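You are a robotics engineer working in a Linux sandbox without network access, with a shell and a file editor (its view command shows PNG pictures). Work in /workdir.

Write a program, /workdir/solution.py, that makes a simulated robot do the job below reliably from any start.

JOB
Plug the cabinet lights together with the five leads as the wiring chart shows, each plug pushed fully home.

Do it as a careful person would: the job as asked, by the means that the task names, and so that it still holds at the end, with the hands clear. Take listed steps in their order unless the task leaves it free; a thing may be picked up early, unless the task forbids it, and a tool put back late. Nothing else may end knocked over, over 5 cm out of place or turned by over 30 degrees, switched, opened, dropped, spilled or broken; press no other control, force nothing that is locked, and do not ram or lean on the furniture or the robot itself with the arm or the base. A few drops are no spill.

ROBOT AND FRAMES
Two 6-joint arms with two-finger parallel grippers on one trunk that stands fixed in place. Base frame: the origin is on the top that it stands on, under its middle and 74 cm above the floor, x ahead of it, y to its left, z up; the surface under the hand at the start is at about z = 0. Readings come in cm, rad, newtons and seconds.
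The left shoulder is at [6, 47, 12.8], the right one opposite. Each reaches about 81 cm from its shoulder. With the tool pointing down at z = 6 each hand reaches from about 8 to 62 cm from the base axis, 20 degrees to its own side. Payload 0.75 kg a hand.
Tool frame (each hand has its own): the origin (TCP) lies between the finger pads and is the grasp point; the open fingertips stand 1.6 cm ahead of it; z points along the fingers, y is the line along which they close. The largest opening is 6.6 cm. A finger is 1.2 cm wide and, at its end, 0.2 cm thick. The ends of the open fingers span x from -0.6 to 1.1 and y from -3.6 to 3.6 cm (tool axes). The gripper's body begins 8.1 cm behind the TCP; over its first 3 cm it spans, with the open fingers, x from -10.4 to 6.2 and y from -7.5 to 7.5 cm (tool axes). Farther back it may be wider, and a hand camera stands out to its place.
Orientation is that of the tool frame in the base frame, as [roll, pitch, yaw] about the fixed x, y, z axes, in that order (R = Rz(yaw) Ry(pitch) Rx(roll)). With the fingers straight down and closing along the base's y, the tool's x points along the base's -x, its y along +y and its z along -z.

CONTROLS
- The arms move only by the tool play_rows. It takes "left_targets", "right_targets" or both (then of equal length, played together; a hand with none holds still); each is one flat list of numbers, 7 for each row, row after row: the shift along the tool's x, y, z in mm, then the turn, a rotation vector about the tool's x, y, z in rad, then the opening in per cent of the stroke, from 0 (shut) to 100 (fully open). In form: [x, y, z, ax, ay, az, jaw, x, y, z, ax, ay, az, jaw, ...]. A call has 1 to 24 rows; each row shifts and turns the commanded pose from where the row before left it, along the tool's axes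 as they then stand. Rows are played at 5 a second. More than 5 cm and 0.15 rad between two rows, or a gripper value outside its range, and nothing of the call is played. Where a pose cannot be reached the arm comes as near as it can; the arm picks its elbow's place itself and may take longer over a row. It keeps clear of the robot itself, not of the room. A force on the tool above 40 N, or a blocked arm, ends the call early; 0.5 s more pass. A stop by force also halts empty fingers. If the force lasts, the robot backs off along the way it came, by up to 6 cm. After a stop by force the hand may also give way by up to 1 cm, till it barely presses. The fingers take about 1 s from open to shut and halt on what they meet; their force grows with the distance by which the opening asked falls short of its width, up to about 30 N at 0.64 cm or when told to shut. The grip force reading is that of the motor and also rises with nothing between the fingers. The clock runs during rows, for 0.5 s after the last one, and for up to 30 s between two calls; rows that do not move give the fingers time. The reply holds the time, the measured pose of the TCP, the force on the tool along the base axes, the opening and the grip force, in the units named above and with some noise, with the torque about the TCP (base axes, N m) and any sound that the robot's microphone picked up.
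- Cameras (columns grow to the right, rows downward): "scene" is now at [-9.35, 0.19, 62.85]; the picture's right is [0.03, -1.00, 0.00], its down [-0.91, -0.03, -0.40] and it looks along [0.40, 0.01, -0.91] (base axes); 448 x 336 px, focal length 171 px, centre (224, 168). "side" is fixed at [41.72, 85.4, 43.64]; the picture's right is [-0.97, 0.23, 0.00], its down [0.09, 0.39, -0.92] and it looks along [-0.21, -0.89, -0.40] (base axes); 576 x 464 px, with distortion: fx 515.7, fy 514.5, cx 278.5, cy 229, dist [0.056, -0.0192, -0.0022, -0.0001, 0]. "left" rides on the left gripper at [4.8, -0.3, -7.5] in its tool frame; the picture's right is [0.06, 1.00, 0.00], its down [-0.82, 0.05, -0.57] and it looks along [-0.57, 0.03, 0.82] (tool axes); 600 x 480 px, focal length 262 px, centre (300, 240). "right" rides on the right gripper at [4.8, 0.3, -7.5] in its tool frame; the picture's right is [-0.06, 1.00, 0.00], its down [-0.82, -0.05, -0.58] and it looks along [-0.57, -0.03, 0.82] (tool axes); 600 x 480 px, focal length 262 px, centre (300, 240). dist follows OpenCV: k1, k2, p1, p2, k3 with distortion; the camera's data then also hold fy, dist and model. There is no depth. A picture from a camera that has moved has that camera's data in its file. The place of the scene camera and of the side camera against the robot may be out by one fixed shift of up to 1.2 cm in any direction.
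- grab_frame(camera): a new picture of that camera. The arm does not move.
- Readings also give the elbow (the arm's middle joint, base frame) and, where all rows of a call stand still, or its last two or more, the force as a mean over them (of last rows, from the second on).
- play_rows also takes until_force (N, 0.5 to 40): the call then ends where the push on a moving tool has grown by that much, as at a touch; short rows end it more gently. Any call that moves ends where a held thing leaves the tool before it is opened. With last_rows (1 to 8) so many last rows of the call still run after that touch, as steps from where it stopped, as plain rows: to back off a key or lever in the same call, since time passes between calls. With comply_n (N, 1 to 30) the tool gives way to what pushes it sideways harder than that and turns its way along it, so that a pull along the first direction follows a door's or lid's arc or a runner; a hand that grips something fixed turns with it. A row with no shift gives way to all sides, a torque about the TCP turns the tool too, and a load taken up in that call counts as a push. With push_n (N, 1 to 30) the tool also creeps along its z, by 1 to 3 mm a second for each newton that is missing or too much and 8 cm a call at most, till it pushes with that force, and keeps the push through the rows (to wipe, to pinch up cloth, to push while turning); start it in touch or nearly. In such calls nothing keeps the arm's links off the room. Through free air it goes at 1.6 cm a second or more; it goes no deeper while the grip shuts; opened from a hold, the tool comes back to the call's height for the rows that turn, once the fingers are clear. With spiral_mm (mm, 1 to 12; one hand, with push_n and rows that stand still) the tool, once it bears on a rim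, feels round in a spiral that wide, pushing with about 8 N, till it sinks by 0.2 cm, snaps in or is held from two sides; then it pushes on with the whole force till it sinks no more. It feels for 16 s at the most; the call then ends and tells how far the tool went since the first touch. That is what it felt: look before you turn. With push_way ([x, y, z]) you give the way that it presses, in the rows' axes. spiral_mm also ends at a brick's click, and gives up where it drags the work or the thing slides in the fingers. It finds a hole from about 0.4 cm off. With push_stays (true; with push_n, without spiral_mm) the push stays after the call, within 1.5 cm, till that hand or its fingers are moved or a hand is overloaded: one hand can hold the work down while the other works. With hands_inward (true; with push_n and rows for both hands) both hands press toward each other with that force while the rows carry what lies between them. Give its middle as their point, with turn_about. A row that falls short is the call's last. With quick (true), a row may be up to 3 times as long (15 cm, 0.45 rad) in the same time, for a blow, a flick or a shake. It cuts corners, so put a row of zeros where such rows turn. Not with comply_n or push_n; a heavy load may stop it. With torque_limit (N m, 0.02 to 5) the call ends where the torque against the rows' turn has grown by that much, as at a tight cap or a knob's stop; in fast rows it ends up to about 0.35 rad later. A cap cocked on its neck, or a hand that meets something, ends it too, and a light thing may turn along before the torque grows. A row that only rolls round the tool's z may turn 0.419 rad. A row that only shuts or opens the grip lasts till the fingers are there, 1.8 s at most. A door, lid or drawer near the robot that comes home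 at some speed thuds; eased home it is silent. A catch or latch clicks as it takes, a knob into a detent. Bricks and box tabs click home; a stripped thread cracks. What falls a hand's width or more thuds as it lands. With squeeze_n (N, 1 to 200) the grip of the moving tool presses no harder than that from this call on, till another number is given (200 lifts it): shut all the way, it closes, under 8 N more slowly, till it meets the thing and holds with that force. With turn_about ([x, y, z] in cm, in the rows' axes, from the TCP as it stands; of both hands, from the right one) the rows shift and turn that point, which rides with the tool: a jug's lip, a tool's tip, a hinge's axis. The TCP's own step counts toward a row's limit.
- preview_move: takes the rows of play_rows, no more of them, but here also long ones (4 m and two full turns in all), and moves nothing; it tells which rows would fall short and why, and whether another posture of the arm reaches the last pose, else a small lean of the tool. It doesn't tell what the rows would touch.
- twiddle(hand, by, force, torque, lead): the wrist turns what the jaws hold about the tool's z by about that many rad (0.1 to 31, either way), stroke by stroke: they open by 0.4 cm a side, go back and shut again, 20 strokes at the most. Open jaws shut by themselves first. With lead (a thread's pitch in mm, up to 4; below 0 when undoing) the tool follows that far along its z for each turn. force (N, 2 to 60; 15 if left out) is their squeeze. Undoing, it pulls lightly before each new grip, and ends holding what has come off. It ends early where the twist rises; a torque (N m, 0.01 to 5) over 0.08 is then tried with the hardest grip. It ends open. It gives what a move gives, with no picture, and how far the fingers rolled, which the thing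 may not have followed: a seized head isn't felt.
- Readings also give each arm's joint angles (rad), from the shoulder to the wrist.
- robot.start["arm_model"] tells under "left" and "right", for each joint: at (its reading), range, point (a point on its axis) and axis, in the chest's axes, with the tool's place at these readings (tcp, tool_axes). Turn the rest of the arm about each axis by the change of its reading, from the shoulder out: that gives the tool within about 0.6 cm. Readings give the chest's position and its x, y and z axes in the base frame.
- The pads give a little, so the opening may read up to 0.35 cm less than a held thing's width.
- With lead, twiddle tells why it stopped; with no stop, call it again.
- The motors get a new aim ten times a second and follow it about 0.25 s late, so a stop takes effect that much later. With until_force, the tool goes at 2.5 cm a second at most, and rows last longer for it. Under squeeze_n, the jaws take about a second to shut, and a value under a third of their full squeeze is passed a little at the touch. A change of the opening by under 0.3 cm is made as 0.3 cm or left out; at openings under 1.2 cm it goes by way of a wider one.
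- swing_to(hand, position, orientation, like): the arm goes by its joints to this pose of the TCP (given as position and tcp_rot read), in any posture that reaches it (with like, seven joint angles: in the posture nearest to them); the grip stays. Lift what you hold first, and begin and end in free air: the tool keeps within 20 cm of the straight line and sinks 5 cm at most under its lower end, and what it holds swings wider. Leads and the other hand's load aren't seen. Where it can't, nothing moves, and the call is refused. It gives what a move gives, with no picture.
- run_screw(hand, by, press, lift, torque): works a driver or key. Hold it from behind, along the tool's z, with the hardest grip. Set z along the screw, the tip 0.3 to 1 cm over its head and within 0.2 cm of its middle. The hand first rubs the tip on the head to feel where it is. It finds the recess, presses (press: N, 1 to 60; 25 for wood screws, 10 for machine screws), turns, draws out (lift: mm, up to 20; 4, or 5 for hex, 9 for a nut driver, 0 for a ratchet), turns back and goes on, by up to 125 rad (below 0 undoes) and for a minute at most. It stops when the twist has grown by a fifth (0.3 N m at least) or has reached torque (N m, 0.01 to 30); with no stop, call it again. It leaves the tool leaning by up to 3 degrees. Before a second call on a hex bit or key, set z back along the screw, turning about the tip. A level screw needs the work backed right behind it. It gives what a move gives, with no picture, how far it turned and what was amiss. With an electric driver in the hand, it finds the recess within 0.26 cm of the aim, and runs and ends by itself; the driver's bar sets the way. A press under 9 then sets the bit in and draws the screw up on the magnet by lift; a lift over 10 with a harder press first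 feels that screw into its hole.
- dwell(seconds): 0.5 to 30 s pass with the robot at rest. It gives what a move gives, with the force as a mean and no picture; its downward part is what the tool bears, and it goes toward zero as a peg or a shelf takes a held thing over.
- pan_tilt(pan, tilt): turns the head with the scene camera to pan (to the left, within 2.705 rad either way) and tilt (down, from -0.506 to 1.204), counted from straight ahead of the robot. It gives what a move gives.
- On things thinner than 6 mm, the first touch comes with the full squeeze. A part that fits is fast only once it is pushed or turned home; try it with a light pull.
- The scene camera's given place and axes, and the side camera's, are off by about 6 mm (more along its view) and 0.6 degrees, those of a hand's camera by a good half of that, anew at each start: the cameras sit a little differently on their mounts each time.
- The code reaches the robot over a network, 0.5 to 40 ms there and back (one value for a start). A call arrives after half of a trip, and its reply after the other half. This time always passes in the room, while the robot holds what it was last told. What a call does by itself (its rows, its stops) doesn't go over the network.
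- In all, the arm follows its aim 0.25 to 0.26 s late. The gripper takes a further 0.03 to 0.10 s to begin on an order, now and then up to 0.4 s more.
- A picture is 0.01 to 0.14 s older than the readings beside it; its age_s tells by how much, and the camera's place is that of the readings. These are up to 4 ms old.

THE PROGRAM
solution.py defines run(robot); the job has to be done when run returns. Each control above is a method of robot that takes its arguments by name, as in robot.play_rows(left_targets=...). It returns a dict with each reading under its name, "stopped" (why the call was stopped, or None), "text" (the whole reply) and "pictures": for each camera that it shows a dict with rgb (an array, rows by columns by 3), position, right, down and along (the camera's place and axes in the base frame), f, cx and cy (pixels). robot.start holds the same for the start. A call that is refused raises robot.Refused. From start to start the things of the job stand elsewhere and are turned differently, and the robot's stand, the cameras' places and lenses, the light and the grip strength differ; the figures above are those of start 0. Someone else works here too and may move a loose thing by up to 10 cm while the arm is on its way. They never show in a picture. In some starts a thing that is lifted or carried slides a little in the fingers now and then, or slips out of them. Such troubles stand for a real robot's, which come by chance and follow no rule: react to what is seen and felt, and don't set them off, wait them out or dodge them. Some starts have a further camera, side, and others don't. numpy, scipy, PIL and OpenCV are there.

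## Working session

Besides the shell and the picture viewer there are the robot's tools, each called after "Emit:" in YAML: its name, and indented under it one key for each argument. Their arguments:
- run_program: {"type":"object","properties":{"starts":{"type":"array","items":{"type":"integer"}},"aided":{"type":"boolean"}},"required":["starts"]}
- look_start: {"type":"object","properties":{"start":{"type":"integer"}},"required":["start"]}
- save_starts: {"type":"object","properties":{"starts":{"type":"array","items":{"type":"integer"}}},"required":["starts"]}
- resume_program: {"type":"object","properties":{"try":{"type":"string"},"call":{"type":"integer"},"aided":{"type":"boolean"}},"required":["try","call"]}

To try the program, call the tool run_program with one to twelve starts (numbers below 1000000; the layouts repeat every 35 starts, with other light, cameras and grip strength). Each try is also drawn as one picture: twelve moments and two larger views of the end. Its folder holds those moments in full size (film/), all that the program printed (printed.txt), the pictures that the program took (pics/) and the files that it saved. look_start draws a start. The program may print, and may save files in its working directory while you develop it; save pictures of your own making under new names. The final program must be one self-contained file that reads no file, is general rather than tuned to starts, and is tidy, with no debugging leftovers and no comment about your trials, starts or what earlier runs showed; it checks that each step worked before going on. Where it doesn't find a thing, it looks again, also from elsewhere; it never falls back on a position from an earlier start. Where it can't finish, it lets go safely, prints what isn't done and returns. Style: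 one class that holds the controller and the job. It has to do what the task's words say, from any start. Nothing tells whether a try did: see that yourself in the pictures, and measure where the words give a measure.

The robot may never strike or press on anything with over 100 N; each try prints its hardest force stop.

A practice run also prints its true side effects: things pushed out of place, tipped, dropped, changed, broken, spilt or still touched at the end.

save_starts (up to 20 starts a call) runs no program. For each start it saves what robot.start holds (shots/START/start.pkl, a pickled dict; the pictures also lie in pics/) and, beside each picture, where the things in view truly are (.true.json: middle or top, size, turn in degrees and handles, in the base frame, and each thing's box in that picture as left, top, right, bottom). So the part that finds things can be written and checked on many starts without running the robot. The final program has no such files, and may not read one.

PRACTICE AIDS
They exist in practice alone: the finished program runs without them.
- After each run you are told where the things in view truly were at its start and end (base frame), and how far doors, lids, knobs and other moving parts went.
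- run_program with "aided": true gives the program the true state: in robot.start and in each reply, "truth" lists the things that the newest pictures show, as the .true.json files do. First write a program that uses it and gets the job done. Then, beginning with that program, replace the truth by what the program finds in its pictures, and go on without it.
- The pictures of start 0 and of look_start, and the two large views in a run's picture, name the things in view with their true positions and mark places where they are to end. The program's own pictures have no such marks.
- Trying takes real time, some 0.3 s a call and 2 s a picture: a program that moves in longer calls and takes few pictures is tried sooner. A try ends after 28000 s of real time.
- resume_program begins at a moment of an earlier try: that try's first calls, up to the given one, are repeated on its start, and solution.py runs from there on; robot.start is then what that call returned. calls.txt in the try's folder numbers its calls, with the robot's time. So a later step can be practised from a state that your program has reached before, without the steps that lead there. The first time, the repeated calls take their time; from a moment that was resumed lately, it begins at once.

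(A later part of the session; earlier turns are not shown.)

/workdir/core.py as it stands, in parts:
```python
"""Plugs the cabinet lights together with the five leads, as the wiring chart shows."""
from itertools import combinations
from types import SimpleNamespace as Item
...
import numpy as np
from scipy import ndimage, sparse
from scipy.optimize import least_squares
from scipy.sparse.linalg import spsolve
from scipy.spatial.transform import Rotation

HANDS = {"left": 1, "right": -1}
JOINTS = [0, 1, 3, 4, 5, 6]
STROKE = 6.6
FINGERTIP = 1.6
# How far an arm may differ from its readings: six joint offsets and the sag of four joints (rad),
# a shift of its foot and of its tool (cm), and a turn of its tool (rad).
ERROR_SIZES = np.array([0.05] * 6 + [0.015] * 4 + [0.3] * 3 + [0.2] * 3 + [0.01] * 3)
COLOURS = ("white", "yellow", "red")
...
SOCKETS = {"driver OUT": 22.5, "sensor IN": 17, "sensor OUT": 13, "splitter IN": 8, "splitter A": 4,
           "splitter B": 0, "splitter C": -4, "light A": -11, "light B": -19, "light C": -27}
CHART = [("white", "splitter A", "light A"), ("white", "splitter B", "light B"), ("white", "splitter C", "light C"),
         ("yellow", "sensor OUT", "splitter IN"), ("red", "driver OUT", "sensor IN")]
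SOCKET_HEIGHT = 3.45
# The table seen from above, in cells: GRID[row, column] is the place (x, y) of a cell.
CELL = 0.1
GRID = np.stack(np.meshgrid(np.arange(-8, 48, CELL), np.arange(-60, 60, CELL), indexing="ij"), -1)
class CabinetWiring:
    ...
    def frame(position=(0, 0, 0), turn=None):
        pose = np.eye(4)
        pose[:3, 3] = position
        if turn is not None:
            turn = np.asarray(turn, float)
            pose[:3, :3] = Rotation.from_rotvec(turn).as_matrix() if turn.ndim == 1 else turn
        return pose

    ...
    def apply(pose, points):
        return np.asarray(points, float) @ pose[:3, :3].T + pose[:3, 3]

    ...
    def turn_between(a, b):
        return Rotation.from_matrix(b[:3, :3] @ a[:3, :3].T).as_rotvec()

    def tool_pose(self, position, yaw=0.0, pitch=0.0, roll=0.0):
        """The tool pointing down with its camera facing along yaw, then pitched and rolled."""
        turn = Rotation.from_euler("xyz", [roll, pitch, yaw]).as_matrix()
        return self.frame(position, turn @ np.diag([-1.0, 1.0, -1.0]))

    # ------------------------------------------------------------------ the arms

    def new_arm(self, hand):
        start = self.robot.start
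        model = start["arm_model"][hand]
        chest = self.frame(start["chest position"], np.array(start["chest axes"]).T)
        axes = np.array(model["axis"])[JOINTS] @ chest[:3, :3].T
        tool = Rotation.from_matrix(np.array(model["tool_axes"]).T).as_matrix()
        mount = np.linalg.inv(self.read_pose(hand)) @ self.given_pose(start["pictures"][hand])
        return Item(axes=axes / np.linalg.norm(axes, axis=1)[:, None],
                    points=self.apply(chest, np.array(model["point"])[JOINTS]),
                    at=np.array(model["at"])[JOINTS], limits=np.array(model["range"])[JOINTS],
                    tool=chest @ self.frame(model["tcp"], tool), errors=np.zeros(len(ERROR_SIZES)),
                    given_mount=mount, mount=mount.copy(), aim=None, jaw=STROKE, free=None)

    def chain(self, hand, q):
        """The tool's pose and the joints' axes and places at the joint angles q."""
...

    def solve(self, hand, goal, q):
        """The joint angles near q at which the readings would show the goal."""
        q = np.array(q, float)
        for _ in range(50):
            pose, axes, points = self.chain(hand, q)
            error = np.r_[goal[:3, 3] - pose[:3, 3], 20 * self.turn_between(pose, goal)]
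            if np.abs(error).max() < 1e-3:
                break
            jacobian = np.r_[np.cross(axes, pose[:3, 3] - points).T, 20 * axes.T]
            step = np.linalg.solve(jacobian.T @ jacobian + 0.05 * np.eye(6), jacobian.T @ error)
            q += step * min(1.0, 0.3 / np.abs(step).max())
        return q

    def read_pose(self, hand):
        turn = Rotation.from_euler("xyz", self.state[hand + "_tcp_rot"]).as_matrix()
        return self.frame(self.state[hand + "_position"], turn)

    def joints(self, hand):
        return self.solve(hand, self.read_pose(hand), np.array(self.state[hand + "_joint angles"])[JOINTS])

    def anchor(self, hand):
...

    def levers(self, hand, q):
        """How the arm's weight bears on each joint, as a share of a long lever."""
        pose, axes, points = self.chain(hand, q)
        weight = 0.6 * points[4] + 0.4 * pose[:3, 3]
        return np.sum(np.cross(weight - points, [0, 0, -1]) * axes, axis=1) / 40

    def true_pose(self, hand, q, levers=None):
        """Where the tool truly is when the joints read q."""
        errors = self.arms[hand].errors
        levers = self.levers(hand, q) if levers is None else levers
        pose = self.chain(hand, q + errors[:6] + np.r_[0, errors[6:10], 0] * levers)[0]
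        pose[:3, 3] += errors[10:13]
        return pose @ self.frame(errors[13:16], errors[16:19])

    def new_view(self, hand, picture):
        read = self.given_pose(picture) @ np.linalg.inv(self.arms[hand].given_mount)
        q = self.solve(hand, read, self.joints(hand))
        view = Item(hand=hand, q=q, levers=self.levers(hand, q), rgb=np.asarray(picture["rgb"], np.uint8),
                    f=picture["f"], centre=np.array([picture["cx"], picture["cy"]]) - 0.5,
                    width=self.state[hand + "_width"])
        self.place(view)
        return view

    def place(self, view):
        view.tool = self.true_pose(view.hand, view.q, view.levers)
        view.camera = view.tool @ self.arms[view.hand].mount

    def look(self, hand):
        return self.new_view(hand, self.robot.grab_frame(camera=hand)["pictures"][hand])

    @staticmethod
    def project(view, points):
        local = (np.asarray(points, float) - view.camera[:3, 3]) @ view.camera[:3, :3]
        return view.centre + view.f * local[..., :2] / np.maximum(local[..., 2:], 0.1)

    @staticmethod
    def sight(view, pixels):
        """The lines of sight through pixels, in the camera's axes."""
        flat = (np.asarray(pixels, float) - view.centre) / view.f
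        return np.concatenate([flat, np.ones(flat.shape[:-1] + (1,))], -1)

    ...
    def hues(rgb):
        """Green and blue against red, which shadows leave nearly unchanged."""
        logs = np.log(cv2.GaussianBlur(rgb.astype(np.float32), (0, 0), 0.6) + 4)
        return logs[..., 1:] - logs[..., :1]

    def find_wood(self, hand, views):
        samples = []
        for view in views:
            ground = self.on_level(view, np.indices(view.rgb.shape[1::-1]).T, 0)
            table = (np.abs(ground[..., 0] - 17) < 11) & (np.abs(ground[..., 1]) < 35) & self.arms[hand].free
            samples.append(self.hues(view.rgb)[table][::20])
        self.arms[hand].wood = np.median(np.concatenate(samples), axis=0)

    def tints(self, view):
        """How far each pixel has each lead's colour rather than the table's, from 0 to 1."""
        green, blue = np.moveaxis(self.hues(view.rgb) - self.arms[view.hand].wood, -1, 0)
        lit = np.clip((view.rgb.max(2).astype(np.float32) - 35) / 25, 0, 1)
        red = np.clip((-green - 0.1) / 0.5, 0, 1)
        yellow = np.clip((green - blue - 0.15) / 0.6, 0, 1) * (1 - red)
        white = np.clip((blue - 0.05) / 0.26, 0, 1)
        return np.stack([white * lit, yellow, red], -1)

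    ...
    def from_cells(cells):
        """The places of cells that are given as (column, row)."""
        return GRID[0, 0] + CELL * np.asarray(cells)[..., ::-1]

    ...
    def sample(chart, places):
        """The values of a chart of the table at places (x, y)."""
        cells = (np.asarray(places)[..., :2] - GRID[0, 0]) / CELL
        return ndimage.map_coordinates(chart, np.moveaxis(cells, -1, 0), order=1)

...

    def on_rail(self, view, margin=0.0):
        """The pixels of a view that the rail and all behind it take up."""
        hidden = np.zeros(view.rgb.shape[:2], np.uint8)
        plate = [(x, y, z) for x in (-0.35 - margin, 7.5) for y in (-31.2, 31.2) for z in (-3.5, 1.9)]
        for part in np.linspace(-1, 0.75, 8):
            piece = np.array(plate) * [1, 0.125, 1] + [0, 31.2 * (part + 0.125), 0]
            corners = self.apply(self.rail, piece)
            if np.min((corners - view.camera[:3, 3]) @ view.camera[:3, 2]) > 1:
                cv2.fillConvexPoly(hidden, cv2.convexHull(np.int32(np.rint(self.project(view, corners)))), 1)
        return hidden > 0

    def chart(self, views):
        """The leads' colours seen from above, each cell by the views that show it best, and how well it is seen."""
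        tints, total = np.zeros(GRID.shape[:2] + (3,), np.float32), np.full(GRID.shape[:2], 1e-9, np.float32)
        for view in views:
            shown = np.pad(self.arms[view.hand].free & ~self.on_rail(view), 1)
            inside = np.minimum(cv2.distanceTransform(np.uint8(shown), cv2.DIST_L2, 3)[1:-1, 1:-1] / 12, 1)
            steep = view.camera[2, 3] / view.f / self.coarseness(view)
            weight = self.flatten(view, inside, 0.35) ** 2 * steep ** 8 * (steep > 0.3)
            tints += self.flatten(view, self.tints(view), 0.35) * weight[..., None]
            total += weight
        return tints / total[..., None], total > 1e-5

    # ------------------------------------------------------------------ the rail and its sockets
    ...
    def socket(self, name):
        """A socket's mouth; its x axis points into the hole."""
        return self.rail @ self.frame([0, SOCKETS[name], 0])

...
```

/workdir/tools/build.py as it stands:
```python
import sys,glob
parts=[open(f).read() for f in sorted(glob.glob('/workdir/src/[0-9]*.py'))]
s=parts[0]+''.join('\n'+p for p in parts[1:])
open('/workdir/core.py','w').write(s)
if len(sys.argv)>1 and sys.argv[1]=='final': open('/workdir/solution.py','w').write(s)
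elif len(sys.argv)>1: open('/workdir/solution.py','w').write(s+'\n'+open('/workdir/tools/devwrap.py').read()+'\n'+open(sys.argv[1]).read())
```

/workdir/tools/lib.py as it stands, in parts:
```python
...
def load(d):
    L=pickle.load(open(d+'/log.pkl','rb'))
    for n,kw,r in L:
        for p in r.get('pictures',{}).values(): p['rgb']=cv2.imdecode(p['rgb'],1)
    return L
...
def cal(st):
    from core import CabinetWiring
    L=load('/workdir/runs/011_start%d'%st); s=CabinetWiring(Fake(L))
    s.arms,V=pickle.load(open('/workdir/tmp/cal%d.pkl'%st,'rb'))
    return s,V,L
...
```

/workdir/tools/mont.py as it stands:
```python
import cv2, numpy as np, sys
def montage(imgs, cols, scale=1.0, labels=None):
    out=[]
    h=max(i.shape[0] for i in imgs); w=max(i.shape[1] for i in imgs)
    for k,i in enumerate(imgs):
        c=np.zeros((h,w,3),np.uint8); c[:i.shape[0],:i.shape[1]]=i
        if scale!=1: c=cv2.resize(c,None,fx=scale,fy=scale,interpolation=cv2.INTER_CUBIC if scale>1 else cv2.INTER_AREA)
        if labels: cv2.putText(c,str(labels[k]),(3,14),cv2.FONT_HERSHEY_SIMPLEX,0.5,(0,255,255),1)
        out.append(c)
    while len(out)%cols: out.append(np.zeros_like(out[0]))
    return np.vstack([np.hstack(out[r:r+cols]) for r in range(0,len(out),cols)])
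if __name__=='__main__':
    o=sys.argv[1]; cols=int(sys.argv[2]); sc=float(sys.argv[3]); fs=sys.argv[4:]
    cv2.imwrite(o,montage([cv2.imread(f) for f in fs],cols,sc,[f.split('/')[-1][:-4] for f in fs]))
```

View /workdir/tmp/a.png

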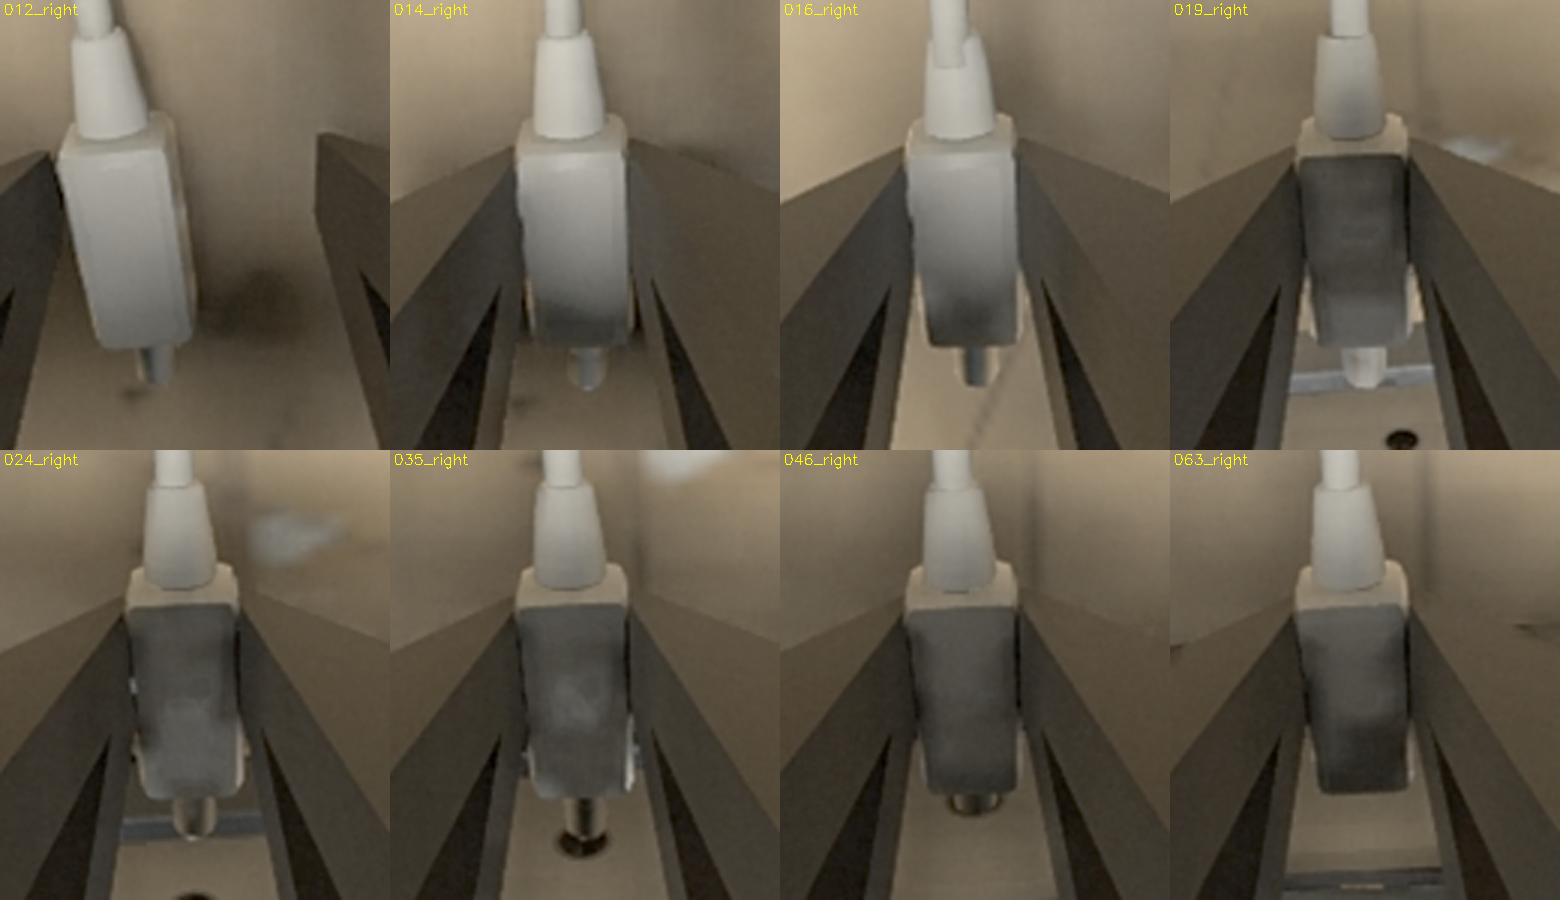

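```bash
cd /workdir; python3 - <<'E'
s=open('/workdir/src/35_maps.py').read()
s=s.replace("for y in (-31.2, 31.2) for z","for y in (-32, 32) for z").replace("[0, 31.2 * (part","[0, 32 * (part")
s=s.replace('''        lit = np.clip((view.rgb.max(2).astype(np.float32) - 35) / 25, 0, 1)
''','''        lit = np.clip((view.rgb.max(2).astype(np.float32) - 30) / 25, 0, 1)
''')
s=s.replace('''        return tints / total[..., None], total > 1e-5
''','''        seen = total > 1e-5
        for centre, radius, _ in POSTS[:3]:
            seen &= np.linalg.norm(GRID - centre, axis=2) > radius
        return tints / total[..., None] * seen[..., None], seen
''')
open('/workdir/src/35_maps.py','w').write(s)
s=open('/workdir/src/10_head.py').read()
s=s.replace('''# The table seen from above''','''# A plug along its own axis, from the middle of its body (cm), and the cords' lengths between the boots.
BOOT, BODY, PIN, HALF = -2.4, 1.2, 2.2, 0.6
CORDS = {"white": 36.5, "yellow": 21.7, "red": 21.7}
# The robot's own parts that stand on the table: place, radius and height.
POSTS = [((0, 0), 4.8, 3), ((6, 47), 10.3, 3), ((6, -47), 10.3, 3), ((-1, 0), 4.5, 70), ((6, 47), 8, 20), ((6, -47), 8, 20)]
# The table seen from above''')
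open('/workdir/src/10_head.py','w').write(s)
E
cat > src/50_leads.py <<'E'
    # ------------------------------------------------------------------ finding the leads

    @staticmethod
    def way(yaw):
        return np.stack([np.cos(yaw), np.sin(yaw)], -1)

    @staticmethod
    def wrap(angle):
        return (angle + np.pi) % (2 * np.pi) - np.pi

    def plug_stencils(self):
        """For each direction of the pin, weights that add up to 1 on a lone plug seen from above."""
        cells = (np.moveaxis(np.indices((73, 73)), 0, -1) - 36) * CELL
        stencils = []
        for yaw in np.arange(72) * np.pi / 36:
            x, y = cells @ self.way(yaw), np.abs(cells @ self.way(yaw + np.pi / 2))
            parts = [(-1.1, 1.1, 0, 0.3, 0.2), (-1.1, 1.1, 0.3, 0.55, 0.5), (-2.3, -1.4, 0, 0.3, 0.2), (-3.2, -2.4, 0, 0.15, 0.1),
                     (-1.1, 1.1, 0.8, 1.15, -0.35), (-2.8, -1.7, 0.5, 0.9, -0.15), (1.6, 2.6, 0.3, 0.7, -0.3), (2.5, 3.3, 0, 0.4, -0.2)]
            masks = [(x >= x0) & (x <= x1) & (y >= y0) & (y <= y1) for x0, x1, y0, y1, _ in parts]
            stencils.append((yaw, np.float32(sum(mask * part[4] / mask.sum() for mask, part in zip(masks, parts)))))
        return stencils

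    def plug_candidates(self, tints, colour):
        """What looks like a plug of this colour on the chart; a doubtful one comes both ways round."""
        own = tints[..., COLOURS.index(colour)]
        others = np.minimum(tints[..., 1:].sum(2), 1) - (own if colour != "white" else 0)
        filled = np.pad(np.clip(own + 0.6 * others, 0, 1), 50)
        blur = cv2.GaussianBlur(own, (0, 0), 3.5)
        found = []
        for row, column in np.argwhere((blur > 0.55) & (blur == ndimage.maximum_filter(blur, 11))):
            piece = filled[row + 4:row + 97, column + 4:column + 97]
            scores = np.array([cv2.matchTemplate(piece, stencil, cv2.TM_CCORR) for _, stencil in self.stencils])
            first = np.unravel_index(scores.argmax(), scores.shape)[0]
            for turn in (0, 36):
                turns = (first + turn + np.arange(-3, 4)) % 72
                k, i, j = np.unravel_index(scores[turns].argmax(), scores[turns].shape)
                found.append(Item(colour=colour, at=self.from_cells([column + j - 10, row + i - 10]),
                                  yaw=self.wrap(self.stencils[turns[k]][0]), score=scores[turns[k], i, j], socket=None))
        plugs = []
        for plug in sorted(found, key=lambda plug: -plug.score):
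            near = [other for other in plugs if np.linalg.norm(plug.at - other.at) < 1.1
                    or np.linalg.norm(plug.at - other.at) < 2.2 and abs((plug.at - other.at) @ self.way(other.yaw + np.pi / 2)) < 0.7]
            if plug.score > 0.45 and all(np.cos(plug.yaw - other.yaw) < 0 and plug.score > other.score - 0.2 for other in near):
                plugs.append(plug)
        return plugs[:14]

    def trace(self, gaps, start, ends):
        """Follows a cord from a plug. For each end, and for none, gives the cost and the course of the best way."""
        step, length = 0.4, CORDS[start.colour]
        bends = np.array([-0.4, -0.22, -0.09, 0, 0.09, 0.22, 0.4])
        aside = np.arange(-1.2, 1.3, 0.2) if start.socket else np.arange(-0.2, 0.3, 0.1)
        places = start.at + BOOT * self.way(start.yaw) + aside[:, None] * self.way(start.yaw + np.pi / 2)
        yaws, costs = np.full(len(places), start.yaw + np.pi), np.abs(aside)
        history, best = [(places, None)], {}
        for count in range(1, int((length + 3) / step)):
            parents = np.repeat(np.arange(len(places)), len(bends))
            bend = np.tile(bends, len(places))
            yaws = yaws[parents] + bend
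            places = places[parents] + step * self.way(yaws)
            costs = costs[parents] + step * self.sample(gaps, places) + 2.0 * bend ** 2
            order = np.argsort(costs)
            cells = np.rint(np.c_[places[order] / 0.2, self.wrap(yaws[order]) / 0.17]) @ [1e6, 1e2, 1]
            keep = order[np.sort(np.unique(cells, return_index=True)[1])[:500]]
            places, yaws, costs = places[keep], yaws[keep], costs[keep]
            history.append((places, parents[keep]))
            short = length - count * step
            totals = {None: costs} if 0 <= short - 1 < step else {}
            for k, end in enumerate(ends if short < 6 else []):
                slack = 3.0 if start.socket or end.socket else 1.0
                off = np.linalg.norm(places - end.at - BOOT * self.way(end.yaw), axis=1) / (1.2 if end.socket else 0.4)
                totals[k] = costs + off ** 2 + 3 * (1 - np.cos(yaws - end.yaw)) + (short / slack) ** 2 + 0.15 * short
            for key, total in totals.items():
                if total.min() < best.get(key, [np.inf])[0]:
                    best[key] = (total.min(), count, total.argmin())
        courses = {}
        for key, (cost, count, index) in best.items():
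            course = []
            for places, parents in history[count:0:-1]:
                course.append(places[index])
                index = parents[index]
            courses[key] = (cost, np.array(course[::-1]))
        return courses
E
sed -i 's/^        self.arms = {hand.*/&\n        self.stencils = self.plug_stencils()/' src/10_head.py
python3 tools/build.py; cat > tmp/a.py <<'E'
from lib import *
from core import *
for st in (1,5,9,14,18,25):
    s,V,L=cal(st); s.rail=pickle.load(open('tmp/rail%d.pkl'%st,'rb'))
    T,seen=s.chart(V[:6]+V[15:21]); t=time.time()
    tr={tuple(p['centre']):p['name'] for v in V for p in v.truth if 'plug' in p['name']}
    print('start',st)
    for c in COLOURS:
        P=s.plug_candidates(T,c); gaps=1-T[...,COLOURS.index(c)]
        for i,p in enumerate(P):
            d=min(np.linalg.norm(p.at-k[:2]) for k,n in tr.items() if c in n)
            R=s.trace(gaps,p,P); o=sorted([(round(v[0],1),k,round(len(v[1])*.4,1)) for k,v in R.items() if k is not None])[:2]
            print(' ',c[0],i,p.at.round(1),round(np.degrees(p.yaw)),'%.2f d%.1f'%(p.score,d),'free %.1f'%R[None][0],' '.join('%.1f>%d L%.1f'%x for x in o))
    print(time.time()-t)
E
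./py tmp/a.py
```

```text
start 1
  w 0 [ 14.8 -29.9] -100 0.94 d0.7 free 4.3 4.8>7 L36.4 22.2>12 L38.8
  w 1 [29.8 21.4] 90 0.87 d0.4 free 2.2 2.6>3 L36.0 22.4>10 L38.8
  w 2 [28.1  3.4] -80 0.87 d0.3 free 3.5 3.8>5 L36.4 1584.3>1 L30.8
  w 3 [ 30. -19.] -90 0.86 d0.6 free 2.5 2.9>1 L36.0 119.9>12 L30.8
  w 4 [ 16.5 -43.7] 95 0.86 d14.2 free 4.3 2601.5>8 L30.8 3041.6>11 L30.8
  w 5 [22.8 43.9] 95 0.82 d1.0 free 3.6 3.8>2 L36.4 48.9>12 L32.0
  w 6 [ 16.6 -50.6] -90 0.80 d21.0 free 16.8 35.7>0 L33.2 232.5>13 L36.0
  w 7 [22.3 10. ] 80 0.79 d0.4 free 4.7 5.1>0 L36.4 534.8>13 L38.8
  w 8 [ 12.7 -55.6] -135 0.77 d25.9 free 13.4 23.5>0 L38.4 499.4>13 L35.6
  w 9 [ 16.6 -44.4] -70 0.71 d14.9 free 17.1 166.1>0 L30.8 265.3>13 L31.2
  w 10 [ 30.  -18.2] 90 0.66 d1.2 free 32.1 115.2>6 L30.8 121.3>4 L30.8
  w 11 [ 16.6 -50. ] 75 0.62 d20.5 free 4.0 4714.4>8 L30.8 5357.6>11 L30.8
  w 12 [22.1  8.9] -100 0.60 d0.7 free 8.5 18.6>5 L33.6 2629.6>1 L30.8
  w 13 [ 10.9 -37.5] 140 0.56 d8.4 free 4.3 920.5>8 L30.8 1183.5>11 L30.8
  y 0 [ 26.8 -34.5] -70 0.88 d0.9 free 1.1 1.4>1 L22.0 1238.1>0 L16.0
  y 1 [17.9 -9.5] 110 0.80 d0.4 free 1.1 1.5>0 L22.0 1294.0>1 L16.0
  r 0 [14.9 30.3] 85 0.88 d0.4 free 0.7 0.8>1 L21.6 1282.5>0 L16.0
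  r 1 [13.   3.9] -95 0.86 d0.1 free 0.7 0.8>0 L21.6 1305.8>1 L16.0
1.9970123767852783
start 5
  w 0 [20.2 -7.3] -100 0.94 d0.5 free 2.8 3.0>2 L36.4 179.5>12 L30.8
  w 1 [ 27.2 -37.1] -85 0.91 d0.5 free 2.9 3.2>3 L36.0 121.7>0 L32.0
  w 2 [29.9 32.2] 75 0.89 d0.7 free 2.6 2.9>0 L36.4 36.1>3 L32.8
  w 3 [26.5  3.3] 85 0.86 d0.4 free 2.7 3.0>1 L36.0 140.2>11 L30.8
  w 4 [ 23.7 -22.5] -100 0.86 d0.4 free 2.3 2.6>9 L36.4 17.7>12 L38.8
  w 5 [ 10.1 -57.1] 65 0.74 d26.6 free 0.1 5678.1>5 L30.8 6967.0>7 L30.8
  w 6 [47.3  7.1] 95 0.72 d21.4 free 0.1 8.5>10 L34.4 2852.9>1 L38.8
  w 7 [  9.4 -58.2] -130 0.71 d27.9 free 21.4 1869.5>7 L38.8 2162.8>5 L38.8
  w 8 [14.4 55.6] -175 0.70 d27.7 free 5.1 3755.4>8 L30.8 7483.1>2 L30.8
  w 9 [26.6 17.8] 95 0.69 d0.6 free 2.7 2.8>4 L36.4 18.1>13 L34.0
  w 10 [ 47.4 -32.4] -90 0.67 d20.7 free 0.3 3.8>6 L35.2 2926.5>3 L32.0
  w 11 [ 23.8 -21.6] 80 0.66 d0.7 free 20.3 44.7>7 L38.8 193.8>5 L38.8
  w 12 [26.8 16.3] -85 0.63 d1.3 free 19.6 473.9>8 L38.8 1923.3>2 L30.8
  w 13 [ 26.  -14.3] 65 0.60 d8.3 free 15.1 447.3>7 L38.8 766.7>1 L30.8
  y 0 [ 20.4 -39.5] -95 0.85 d0.4 free 2.1 2.3>1 L21.6 1256.7>0 L16.0
  y 1 [ 23.3 -13.5] 80 0.83 d0.4 free 2.2 2.4>0 L21.6 1322.4>1 L16.0
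  r 0 [ 9.2 -5.2] -100 0.90 d0.3 free 0.3 0.4>1 L21.6 1294.4>0 L16.0
  r 1 [12.6 21. ] 85 0.88 d0.4 free 0.4 0.5>0 L21.6 1305.9>1 L16.0
3.3747706413269043
start 9
  w 0 [  4.3 -26.3] -105 0.96 d0.6 free 1.1 1.4>3 L36.4 20.8>11 L33.2
  w 1 [31.7 47.9] 90 0.95 d1.4 free 3.8 4.1>2 L36.4 63.5>4 L30.8
  w 2 [31.9  6.9] -90 0.91 d0.6 free 3.5 3.9>1 L36.8 100.9>2 L30.8
  w 3 [12.4 13.5] 80 0.89 d0.9 free 1.0 1.4>0 L36.4 2878.9>8 L32.4
  w 4 [29.2 21.6] 90 0.88 d0.9 free 2.0 2.4>5 L36.0 22.3>8 L38.8
  w 5 [ 29.9 -18.8] -90 0.84 d0.2 free 2.0 2.4>4 L36.0 86.8>2 L30.8
  w 6 [ 10.5 -57.4] -130 0.81 d31.9 free 18.7 27.7>0 L38.0 1985.3>10 L30.8
  w 7 [ 16.  -51.1] 55 0.68 d27.5 free 1.5 3130.1>9 L30.8 4244.9>6 L30.8
  w 8 [ 29.9 -18. ] 90 0.66 d0.9 free 28.5 1743.5>10 L30.8 2103.7>7 L30.8
  w 9 [ 10.8 -56.7] 65 0.63 d31.3 free 0.8 5648.4>9 L30.8 7020.4>6 L30.8
  w 10 [ 15.3 -52.4] -110 0.60 d28.4 free 18.7 44.9>0 L32.8 3010.0>5 L38.8
  w 11 [11.1  4.9] -95 0.59 d8.6 free 26.3 578.0>1 L38.8 1347.2>4 L34.4
  w 12 [30.1 -8.9] -85 0.47 d10.0 free 4.1 126.1>4 L30.8 1088.8>2 L30.8
  w 13 [30.1 -8.1] 80 0.47 d10.8 free 24.8 1371.4>10 L38.8 1794.0>7 L38.8
  y 0 [ 24.9 -12.8] 60 0.83 d0.3 free 1.5 1.7>1 L21.6 1293.2>0 L16.0
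  y 1 [ 12.4 -36. ] -120 0.77 d0.3 free 1.5 1.6>0 L21.6 1255.6>1 L16.0
  r 0 [5. 6.] -115 0.97 d0.9 free 0.4 0.7>1 L21.6 1295.3>0 L16.0
  r 1 [15.  30.6] 70 0.88 d1.0 free 0.5 0.8>0 L21.6 1289.8>1 L16.0
2.027451992034912
start 14
  w 0 [  9.  -32.6] -105 0.94 d0.4 free 1.6 2.9>5 L36.0 24.3>10 L38.8
  w 1 [ 29.3 -20.4] -95 0.91 d0.5 free 3.2 3.6>3 L36.0 760.8>10 L30.8
  w 2 [25.3 -2.6] -100 0.89 d0.6 free 2.5 2.8>4 L36.4 25.9>11 L38.8
  w 3 [32.4 19.8] 85 0.89 d0.8 free 3.3 3.7>1 L36.0 764.3>2 L30.8
  w 4 [33.6 37.2] 75 0.77 d1.0 free 2.6 2.8>2 L36.4 257.9>10 L31.2
  w 5 [18.1  6.9] 75 0.75 d0.7 free 1.9 2.3>0 L36.0 8.0>12 L36.8
  w 6 [ 10.3 -58.1] -120 0.75 d25.8 free 9.7 37.6>0 L32.4 40.1>12 L31.6
  w 7 [ 16. -51.] 55 0.66 d20.0 free 1.4 3020.0>8 L30.8 3923.6>6 L30.8
  w 8 [ 10.6 -57.1] 75 0.65 d24.9 free 0.4 5584.8>8 L30.8 7046.0>6 L30.8
  w 9 [ 15.3 -52.4] -110 0.61 d21.1 free 9.4 344.5>0 L30.8 417.7>12 L30.8
  w 10 [17.8  6.2] -115 0.59 d0.8 free 12.8 19.4>11 L36.8 20.8>4 L34.0
  w 11 [33.4 36.3] -100 0.57 d1.1 free 19.8 4854.5>11 L30.8 6282.6>4 L30.8
  w 12 [  9.5 -28.7] 90 0.53 d3.7 free 10.2 21.0>8 L34.8 39.2>6 L31.6
  w 13 [ 2.5 -4.8] -130 0.49 d18.9 free 29.0 590.9>10 L30.8 864.3>5 L31.2
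  y 0 [ 18.  -29.5] -95 0.78 d0.4 free 2.2 2.9>1 L21.2 1266.6>0 L16.0
  y 1 [19.7 -3.8] 85 0.46 d0.8 free 2.1 2.7>0 L21.2 1321.7>1 L16.0
  r 0 [19.7 23.6] 80 0.93 d0.8 free 0.8 1.1>1 L21.6 22.5>2 L24.0
  r 1 [19.3 -2.1] -70 0.72 d0.7 free 0.7 0.9>0 L21.6 1198.6>1 L16.0
  r 2 [19.1 -1.2] 95 0.59 d0.9 free 20.3 1465.8>2 L16.0 2233.7>1 L16.0
1.869598627090454
start 18
  w 0 [18.9 29.5] 80 0.95 d0.5 free 2.4 2.6>1 L36.4 28.0>8 L38.8
  w 1 [ 11.9 -10.5] -100 0.90 d0.2 free 2.4 2.6>0 L36.4 453.9>3 L33.2
  w 2 [ 27.4 -36.9] -80 0.89 d0.7 free 2.2 2.7>4 L36.4 12.9>12 L38.4
  w 3 [28.8 23.3] 80 0.89 d0.5 free 2.5 2.7>10 L36.4 10.9>11 L38.0
  w 4 [21.5  3.4] 95 0.89 d0.5 free 2.4 2.6>2 L36.4 815.3>9 L38.8
  w 5 [ 16.  -51.4] -100 0.82 d18.1 free 16.0 1999.0>9 L30.8 2217.7>6 L30.8
  w 6 [ 16.1 -43. ] 100 0.77 d12.3 free 4.6 2321.3>13 L30.8 2702.2>7 L30.8
  w 7 [ 16.4 -50.3] 65 0.73 d17.0 free 4.5 4643.4>13 L30.8 5285.3>7 L30.8
  w 8 [12.  -9.8] 80 0.70 d0.8 free 23.6 29.9>6 L36.4 30.6>5 L38.8
  w 9 [ 16.5 -44.2] -65 0.69 d12.6 free 15.8 4702.4>9 L30.8 5007.3>13 L30.8
  w 10 [ 23.3 -17.2] -105 0.64 d0.4 free 2.5 2.7>3 L36.4 551.5>0 L38.8
  w 11 [ 24.4 -14.3] 70 0.63 d2.9 free 13.1 15.9>9 L36.4 21.6>6 L37.6
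  w 12 [21.5  1.1] -95 0.58 d1.9 free 15.2 164.6>0 L30.8 965.6>3 L32.4
  w 13 [ 12.2 -55.8] -135 0.58 d23.9 free 13.1 1357.0>9 L30.8 1704.7>6 L32.0
  y 0 [ 19.2 -28.9] -80 0.80 d0.5 free 1.4 1.9>1 L21.2 1231.1>0 L16.0
  y 1 [16.5 -3.1] 90 0.68 d0.3 free 1.3 1.8>0 L21.6 1307.9>1 L16.0
  r 0 [22.7 38.5] 80 0.99 d0.4 free 1.0 1.1>1 L21.6 1313.5>0 L16.0
  r 1 [18.  12.7] -100 0.97 d0.4 free 0.9 1.1>0 L21.6 1291.1>1 L16.0
1.8709087371826172
start 25
  w 0 [15.1 26. ] 95 0.94 d0.2 free 2.8 3.1>1 L36.4 9.4>3 L35.6
  w 1 [ 19.1 -14.4] -85 0.90 d0.7 free 3.2 3.3>0 L36.4 716.0>5 L34.8
  w 2 [ 24.3 -47.3] -80 0.90 d0.9 free 2.5 2.9>3 L36.0 9.2>1 L35.6
  w 3 [16.  -7.6] 100 0.89 d0.4 free 2.6 3.0>2 L36.0 1268.7>6 L38.8
  w 4 [ 27.5 -15. ] -90 0.88 d0.5 free 2.0 2.4>5 L36.0 20.9>11 L38.8
  w 5 [28.7 25.4] 85 0.85 d0.3 free 2.0 2.4>4 L36.0 246.3>1 L36.8
  w 6 [  9.5 -57.6] -140 0.82 d18.7 free 16.5 68.8>2 L30.8 259.5>7 L38.8
  w 7 [ 19.  -13.4] 95 0.71 d0.3 free 5.8 33.3>2 L31.6 780.4>6 L38.8
  w 8 [16.1 -8.3] -80 0.70 d1.1 free 6.4 30.5>0 L32.0 848.5>5 L30.8
  w 9 [38.8 55.6] 5 0.69 d31.7 free 4.1 300.8>12 L30.8 1819.0>13 L33.2
  w 10 [ 10.2 -56.9] 55 0.68 d17.7 free 0.3 5710.8>10 L30.8 6922.6>6 L30.8
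  w 11 [28.6 24.5] -90 0.66 d1.1 free 27.7 28.0>9 L36.8 30.0>13 L35.6
  w 12 [14.  55.5] 175 0.64 d29.3 free 4.4 259.4>13 L30.8 340.9>9 L30.8
  w 13 [36.4 55.3] -30 0.50 d30.7 free 2.0 4560.6>12 L30.8 5485.1>13 L30.8
  y 0 [ 32.  -12.7] 85 0.92 d0.4 free 1.6 1.7>1 L21.6 1307.2>0 L16.0
  y 1 [ 31. -39.] -90 0.90 d0.6 free 1.7 1.8>0 L21.6 1266.1>1 L16.0
  r 0 [ 5.8 -6.8] -125 0.98 d0.4 free 0.6 0.9>1 L21.6 1316.5>0 L16.0
  r 1 [20.8 15.1] 55 0.96 d0.1 free 0.5 0.8>0 L21.6 1327.2>1 L16.0
2.1615405082702637
```

```bash
cd /workdir; python3 - <<'E'
s=open('/workdir/src/35_maps.py').read()
s=s.replace('''            samples.append(self.hues(view.rgb)[table][::20])
        self.arms[hand].wood = np.median(np.concatenate(samples), axis=0)
''','''            samples.append(np.c_[self.hues(view.rgb)[table], view.rgb.max(2)[table]][::20])
        self.arms[hand].wood = np.median(np.concatenate(samples), axis=0)
''')
s=s.replace('''        green, blue = np.moveaxis(self.hues(view.rgb) - self.arms[view.hand].wood, -1, 0)
        lit = np.clip((view.rgb.max(2).astype(np.float32) - 30) / 25, 0, 1)
''','''        wood = np.float32(self.arms[view.hand].wood)
        green, blue = np.moveaxis(self.hues(view.rgb) - wood[:2], -1, 0)
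        lit = np.clip((view.rgb.max(2) / wood[2] - 0.3) / 0.12, 0, 1)
''')
i=s.index('    def on_rail'); j=s.index('    def chart')
s=s[:i]+'''    def on_rail(self, view):
        """The pixels of a view that the rail and the plugs in it take up."""
        blocks = [((-0.35, 7), (y, y + 8), (-3.5, 1.9)) for y in range(-32, 32, 8)]
        blocks += [((BOOT - BODY, 0), (SOCKETS[name] - 0.7, SOCKETS[name] + 0.7), (-0.7, 0.7)) for name in self.plugged]
        hidden = np.zeros(view.rgb.shape[:2], np.uint8)
        for block in blocks:
            corners = self.apply(self.rail, list(product(*block)))
            if np.min((corners - view.camera[:3, 3]) @ view.camera[:3, 2]) > 1:
                cv2.fillConvexPoly(hidden, cv2.convexHull(np.int32(np.rint(self.project(view, corners)))), 1)
        return hidden > 0

'''+s[j:]
s=s.replace("seen = total > 1e-5\n","seen = (total > 1e-5) & (GRID[..., 0] < 43) & (np.abs(GRID[..., 1]) < 54.5)\n")
open('/workdir/src/35_maps.py','w').write(s)
s=open('/workdir/src/10_head.py').read()
s=s.replace("import combinations","import combinations, product").replace('"white": 36.5, "yellow": 21.7, "red": 21.7','"white": 36.4, "yellow": 21.7, "red": 21.7')
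s=s.replace("from scipy import ndimage, sparse","from scipy import ndimage").replace("from scipy.sparse.linalg import spsolve\n","")
s=s.replace('''# How far an arm may''','''# How far a joint's command may lead or trail it before friction lets it move (rad), and its stiffness (N m / rad).
SLACK = np.array([5, 10, 7, 2.3, 1.2, 5]) / 1000
STIFFNESS = np.array([79, 170, 183, 61, 160, 12])
# How far an arm may''')
s+='''        self.rail, self.plugged, self.leads = None, set(), []
'''
open('/workdir/src/10_head.py','w').write(s)
E
cat >> src/50_leads.py <<'E'

    def seated(self, name):
        """The pose of a plug that is home in this socket."""
        return self.socket(name) @ self.frame([-BODY, 0, 0])

    def find_leads(self, tints, seen):
        """The unfinished leads, each with the two ends that the cord joins best and the cord's course."""
        leads = []
        for colour in COLOURS:
            jobs = [set(names) for shade, *names in CHART if shade == colour and not self.plugged >= set(names)]
            if not jobs:
                continue
            ends = [Item(colour=colour, at=self.seated(name)[:2, 3], yaw=self.heading(self.rail), score=1, socket=name)
                    for names in jobs for name in names & self.plugged]
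            fixed = len(ends)
            ends += self.plug_candidates(tints, colour)
            own = tints[..., COLOURS.index(colour)]
            gaps = np.clip(1 - own - 0.75 * (tints[..., 1:].sum(2) - own * (colour != "white")) - 0.55 * ~seen, 0, 1)
            traces = [self.trace(gaps, end, ends) for end in ends]
            choices = []
            for i, (end, trace) in enumerate(zip(ends, traces)):
                choices.append((trace[None][0] + 22 + 30 * max(0.8 - end.score, 0), [i], trace[None][1]))
                for j in range(max(i + 1, fixed), len(ends)):
                    cost, course = min(trace[j], (traces[j][i][0], traces[j][i][1][::-1]), key=lambda way: way[0])
                    cost += 15 * (max(0.8 - end.score, 0) + max(0.8 - ends[j].score, 0))
                    cost -= 3 * any(all(any(np.linalg.norm(new.at - old.at) < 1 for old in lead.ends) for new in (end, ends[j]))
                                    for lead in self.leads)
                    choices.append((cost, [i, j], course))
            choices = sorted(choices, key=lambda choice: choice[0] - 1000 * (len(choice[1]) == 1 and choice[1][0] < fixed))[:22]
            best = (np.inf, [])
            for count in range(len(jobs) + 1):
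                for chosen in combinations(choices, count):
                    used = [i for choice in chosen for i in choice[1]]
                    cost = sum(choice[0] for choice in chosen) + 40 * (len(jobs) - count)
                    if cost < best[0] and set(used) >= set(range(fixed)) and not any(
                            self.same_plug(ends[i], ends[j]) for i, j in combinations(used, 2)):
                        best = (cost, chosen)
            leads += [Item(colour=colour, ends=[ends[i] for i in used], course=course, doubt=cost) for cost, used, course in best[1]]
        return leads
E
python3 - <<'E'
s=open('/workdir/src/50_leads.py').read()
s=s.replace('''            near = [other for other in plugs if np.linalg.norm(plug.at - other.at) < 1.1
                    or np.linalg.norm(plug.at - other.at) < 2.2 and abs((plug.at - other.at) @ self.way(other.yaw + np.pi / 2)) < 0.7]
''','''            near = [other for other in plugs if self.same_plug(plug, other)]
''')
s=s.replace('''    def plug_candidates(''','''    def same_plug(self, a, b):
        apart = np.linalg.norm(a.at - b.at)
        return apart < 1.1 or apart < 2.2 and abs((a.at - b.at) @ self.way(b.yaw + np.pi / 2)) < 0.7

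    def plug_candidates(''')
i=s.index('    @staticmethod\n    def way'); j=s.index('    def plug_stencils')
helpers=s[i:j]; s=s[:i]+s[j:]
open('/workdir/src/50_leads.py','w').write(s)

s=open('/workdir/src/20_motion.py').read()
i=s.index('    def tool_pose'); j=s.index('    # ------------------------------------------------------------------ the arms')
s=s[:i]+helpers+'''    @staticmethod
    def heading(pose):
        return np.arctan2(pose[1, 0], pose[0, 0])

    def posed(self, stance):
        """The pose for a stance, which is x, y, z, roll, pitch and yaw."""
        return self.frame(stance[:3], Rotation.from_euler("xyz", stance[3:]).as_matrix())

    @staticmethod
    def stance(pose):
        return np.r_[pose[:3, 3], Rotation.from_matrix(pose[:3, :3]).as_euler("xyz")]

    def tool_pose(self, x, y, z, roll=0.0, pitch=0.0, yaw=0.0):
        """The tool pointing down with its camera facing along yaw, then pitched and rolled."""
        return self.posed([x, y, z, roll, pitch, yaw]) @ DOWN

'''+s[j:]
s=s.replace("given_mount=mount, mount=mount.copy(), aim=None, jaw=STROKE, free=None)","given_mount=mount, mount=mount.copy(), aim=None, jaw=STROKE, free=None, wood=None,\n                    sag=np.array([0, -0.016, -0.009, 0, 0, 0]))")
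i=s.index('    def solve'); j=s.index('    def read_pose')
s=s[:i]+'''    def levers(self, hand, q):
        """How the arm's weight bears on each joint, as a share of a long lever."""
        pose, axes, points = self.chain(hand, q)
        arms = 0.6 * points[4] + 0.4 * pose[:3, 3] - points
        return (arms[:, 0] * axes[:, 1] - arms[:, 1] * axes[:, 0]) / 40

    def true_pose(self, hand, q, levers=None):
        """Where the tool truly is when the joints read q."""
        errors = self.arms[hand].errors
        levers = self.levers(hand, q) if levers is None else levers
        pose = self.chain(hand, q + errors[:6] + np.r_[0, errors[6:10], 0] * levers)[0]
        pose[:3, 3] += errors[10:13]
        return pose @ self.frame(errors[13:16], errors[16:19])

    def jacobian(self, hand, q, point):
        _, axes, points = self.chain(hand, q)
        return np.r_[np.cross(axes, point - points).T, axes.T]

    def solve(self, hand, goal, q, truly=True):
        """The joint angles near q at which the tool has that pose, truly or by its readings; None if there are none."""
        q, scale = np.array(q, float), np.repeat([1, 20], 3)
        for _ in range(30):
            pose = self.true_pose(hand, q) if truly else self.chain(hand, q)[0]
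            error = scale * np.r_[goal[:3, 3] - pose[:3, 3], self.turn_between(pose, goal)]
            if np.abs(error).max() < 2e-3:
                return q
            jacobian = scale[:, None] * self.jacobian(hand, q, pose[:3, 3])
            step = np.linalg.solve(jacobian.T @ jacobian + 0.05 * np.eye(6), jacobian.T @ error)
            q += step * min(1.0, 0.4 / np.abs(step).max())
        return None

    def bearing(self, hand, place):
        shoulder = self.arms[hand].points[0]
        return np.arctan2(place[1] - shoulder[1], place[0] - shoulder[0])

    def posture(self, hand, goal):
        """The joint angles for a pose that points roughly down, or None if it is out of reach."""
        arm, bearing = self.arms[hand], self.bearing(hand, goal[:3, 3])
        roll = self.wrap(bearing - self.heading(goal @ DOWN))
        q = self.solve(hand, goal, [-HANDS[hand] * bearing, 0.3, 1.4, 0, 1.4, -HANDS[hand] * roll])
        if q is None or np.any(q < arm.limits[:, 0] + MARGINS) or np.any(q > arm.limits[:, 1] - MARGINS):
            return None
        return q

'''+s[j:]
s=s.replace('''        return self.solve(hand, self.read_pose(hand), np.array(self.state[hand + "_joint angles"])[JOINTS])
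''','''        """The joint angles, refined by the finer readings of the tool's pose."""
        coarse = np.array(self.state[hand + "_joint angles"])[JOINTS]
        fine = self.solve(hand, self.read_pose(hand), coarse, truly=False)
        return coarse if fine is None else fine

    def tool(self, hand):
        return self.true_pose(hand, self.joints(hand))
''')
open('/workdir/src/20_motion.py','w').write(s)
s=open('/workdir/src/30_calib.py').read()
i=s.index('    def levers'); j=s.index('    def new_view')
s=s[:i]+s[j:]
s=s.replace("        q = self.solve(hand, read, self.joints(hand))\n","        q = self.solve(hand, read, self.joints(hand), truly=False)\n        q = self.joints(hand) if q is None else q\n")
open('/workdir/src/30_calib.py','w').write(s)
s=open('/workdir/src/10_head.py').read()
s=s.replace("FINGERTIP = 1.6\n","FINGERTIP = 1.6\nDOWN = np.diag([-1.0, 1.0, -1.0, 1.0])\nMARGINS = np.array([0.05, 0.05, 0.05, 0.05, 0.03, 0.05])\n")
open('/workdir/src/10_head.py','w').write(s)
E
python3 tools/build.py; ./py tmp/cal.py | grep misfit; cat > tmp/a.py <<'E'
from lib import *
from core import *
for st in (1,5,9,14,18,25):
    s,V,L=cal(st); s.rail=pickle.load(open('tmp/rail%d.pkl'%st,'rb'))
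    T,seen=s.chart(V[:6]+V[15:21]); t=time.time()
    print(st,[(l.colour[0],round(l.doubt,1),[tuple(int(x) for x in e.at) for e in l.ends]) for l in s.find_leads(T,seen)],'%.1f'%(time.time()-t))
for h in HANDS: print(s.arms[h].limits.T, s.arms[h].points[0],s.arms[h].axes[[0,5]])
s.arms['right'].errors*=0
for z in (1.8,10):
  for r in (12,14,17,20,30,45,52,55,57,59,61):
    q=s.solve('right',s.tool_pose(6+r*.6,-47+r*.8,z),[.9,.3,1.4,0,1.4,.9]); print(z,r,q,s.posture('right',s.tool_pose(6+r*.6,-47+r*.8,z)) is not None)
t=time.time(); print(s.posture('left',s.tool_pose(25,20,2,0,0,1.5)),time.time()-t)
E
./py tmp/a.py | sed 's/np.float64//g'
```

```text
1 misfit 0.14 t 17.2
5 misfit 0.14 t 15.3
9 misfit 0.13 t 13.6
14 misfit 0.13 t 16.3
18 misfit 0.13 t 14.4
25 misfit 0.15 t 11.1
1 [('w', (2.5), [(29, 21), (30, -19)]), ('w', (3.9), [(28, 3), (22, 43)]), ('w', (4.2), [(14, -29), (22, 10)]), ('y', (1.4), [(26, -34), (17, -9)]), ('r', (0.6), [(14, 30), (13, 3)])] 1.2
5 [('w', (2.9), [(20, -7), (29, 32)]), ('w', (2.9), [(27, -37), (26, 3)]), ('w', (4.3), [(23, -22), (26, 17)]), ('y', (2.3), [(20, -39), (23, -13)]), ('r', (0.4), [(9, -5), (12, 21)])] 1.4
9 [('w', (1.4), [(4, -26), (12, 13)]), ('w', (2.3), [(29, 21), (29, -18)]), ('w', (3.9), [(31, 47), (31, 6)]), ('y', (2.0), [(24, -12), (12, -36)]), ('r', (0.7), [(5, 6), (15, 30)])] 1.4
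14 [('w', (2.6), [(9, -32), (18, 6)]), ('w', (3.3), [(25, -2), (33, 37)]), ('w', (3.5), [(29, -20), (32, 19)]), ('y', (8.1), [(18, -29), (19, -3)]), ('r', (2.2), [(19, 23), (19, -2)])] 1.2
18 [('w', (2.6), [(27, -36), (21, 3)]), ('w', (2.6), [(18, 29), (11, -10)]), ('w', (5.0), [(28, 23), (23, -17)]), ('y', (3.6), [(19, -28), (16, -3)]), ('r', (0.9), [(22, 38), (18, 12)])] 1.3
25 [('w', (2.3), [(27, -15), (28, 25)]), ('w', (2.6), [(15, 26), (19, -14)]), ('w', (2.8), [(24, -47), (16, -7)]), ('y', (1.8), [(32, -12), (31, -39)]), ('r', (0.7), [(5, -6), (20, 15)])] 1.0
[[-3.05 -1.82  0.03 -3.05 -1.83 -3.05]
 [ 3.05  1.22  3.11  3.05  2.2   3.05]] [ 6.   47.    8.01] [[ 0.    0.   -1.  ]
 [ 0.01 -0.02  1.  ]]
[[-3.05 -1.82  0.03 -3.05 -1.83 -3.05]
 [ 3.05  1.22  3.11  3.05  2.2   3.05]] [  5.98 -47.     8.01] [[ 0.    0.    1.  ]
 [-0.01 -0.01 -1.  ]]
1.8 12 [ 0.93 -0.55  2.84  0.    0.85  0.92] True
1.8 14 [ 0.93 -0.45  2.78  0.    0.81  0.92] True
1.8 17 [ 0.93 -0.33  2.69  0.    0.78  0.92] True
1.8 20 [ 0.93 -0.22  2.6   0.    0.77  0.92] True
1.8 30 [0.93 0.07 2.25 0.   0.82 0.92] True
1.8 45 [0.93 0.48 1.62 0.   1.05 0.93] True
1.8 52 [0.93 0.7  1.22 0.   1.22 0.93] True
1.8 55 [0.93 0.81 1.   0.   1.33 0.93] True
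1.8 57 [0.93 0.91 0.81 0.   1.41 0.93] True
1.8 59 [0.93 1.05 0.54 0.   1.55 0.93] True
1.8 61 None False
10 12 [ 0.93 -0.78  2.63  0.    1.29  0.92] True
10 14 [ 0.93 -0.68  2.59  0.    1.24  0.92] True
10 17 [ 0.93 -0.55  2.52  0.    1.18  0.92] True
10 20 [ 0.93 -0.43  2.44  0.    1.14  0.92] True
10 30 [ 0.93 -0.09  2.12  0.    1.11  0.93] True
10 45 [0.93 0.37 1.5  0.   1.28 0.93] True
10 52 [0.93 0.62 1.08 0.   1.44 0.93] True
10 55 [0.93 0.76 0.82 0.   1.56 0.93] True
10 57 [0.93 0.9  0.57 0.   1.68 0.93] True
10 59 None False
10 61 None False
[ 0.97  0.14  2.15 -0.04  0.86  2.51] 0.0014102458953857422
```

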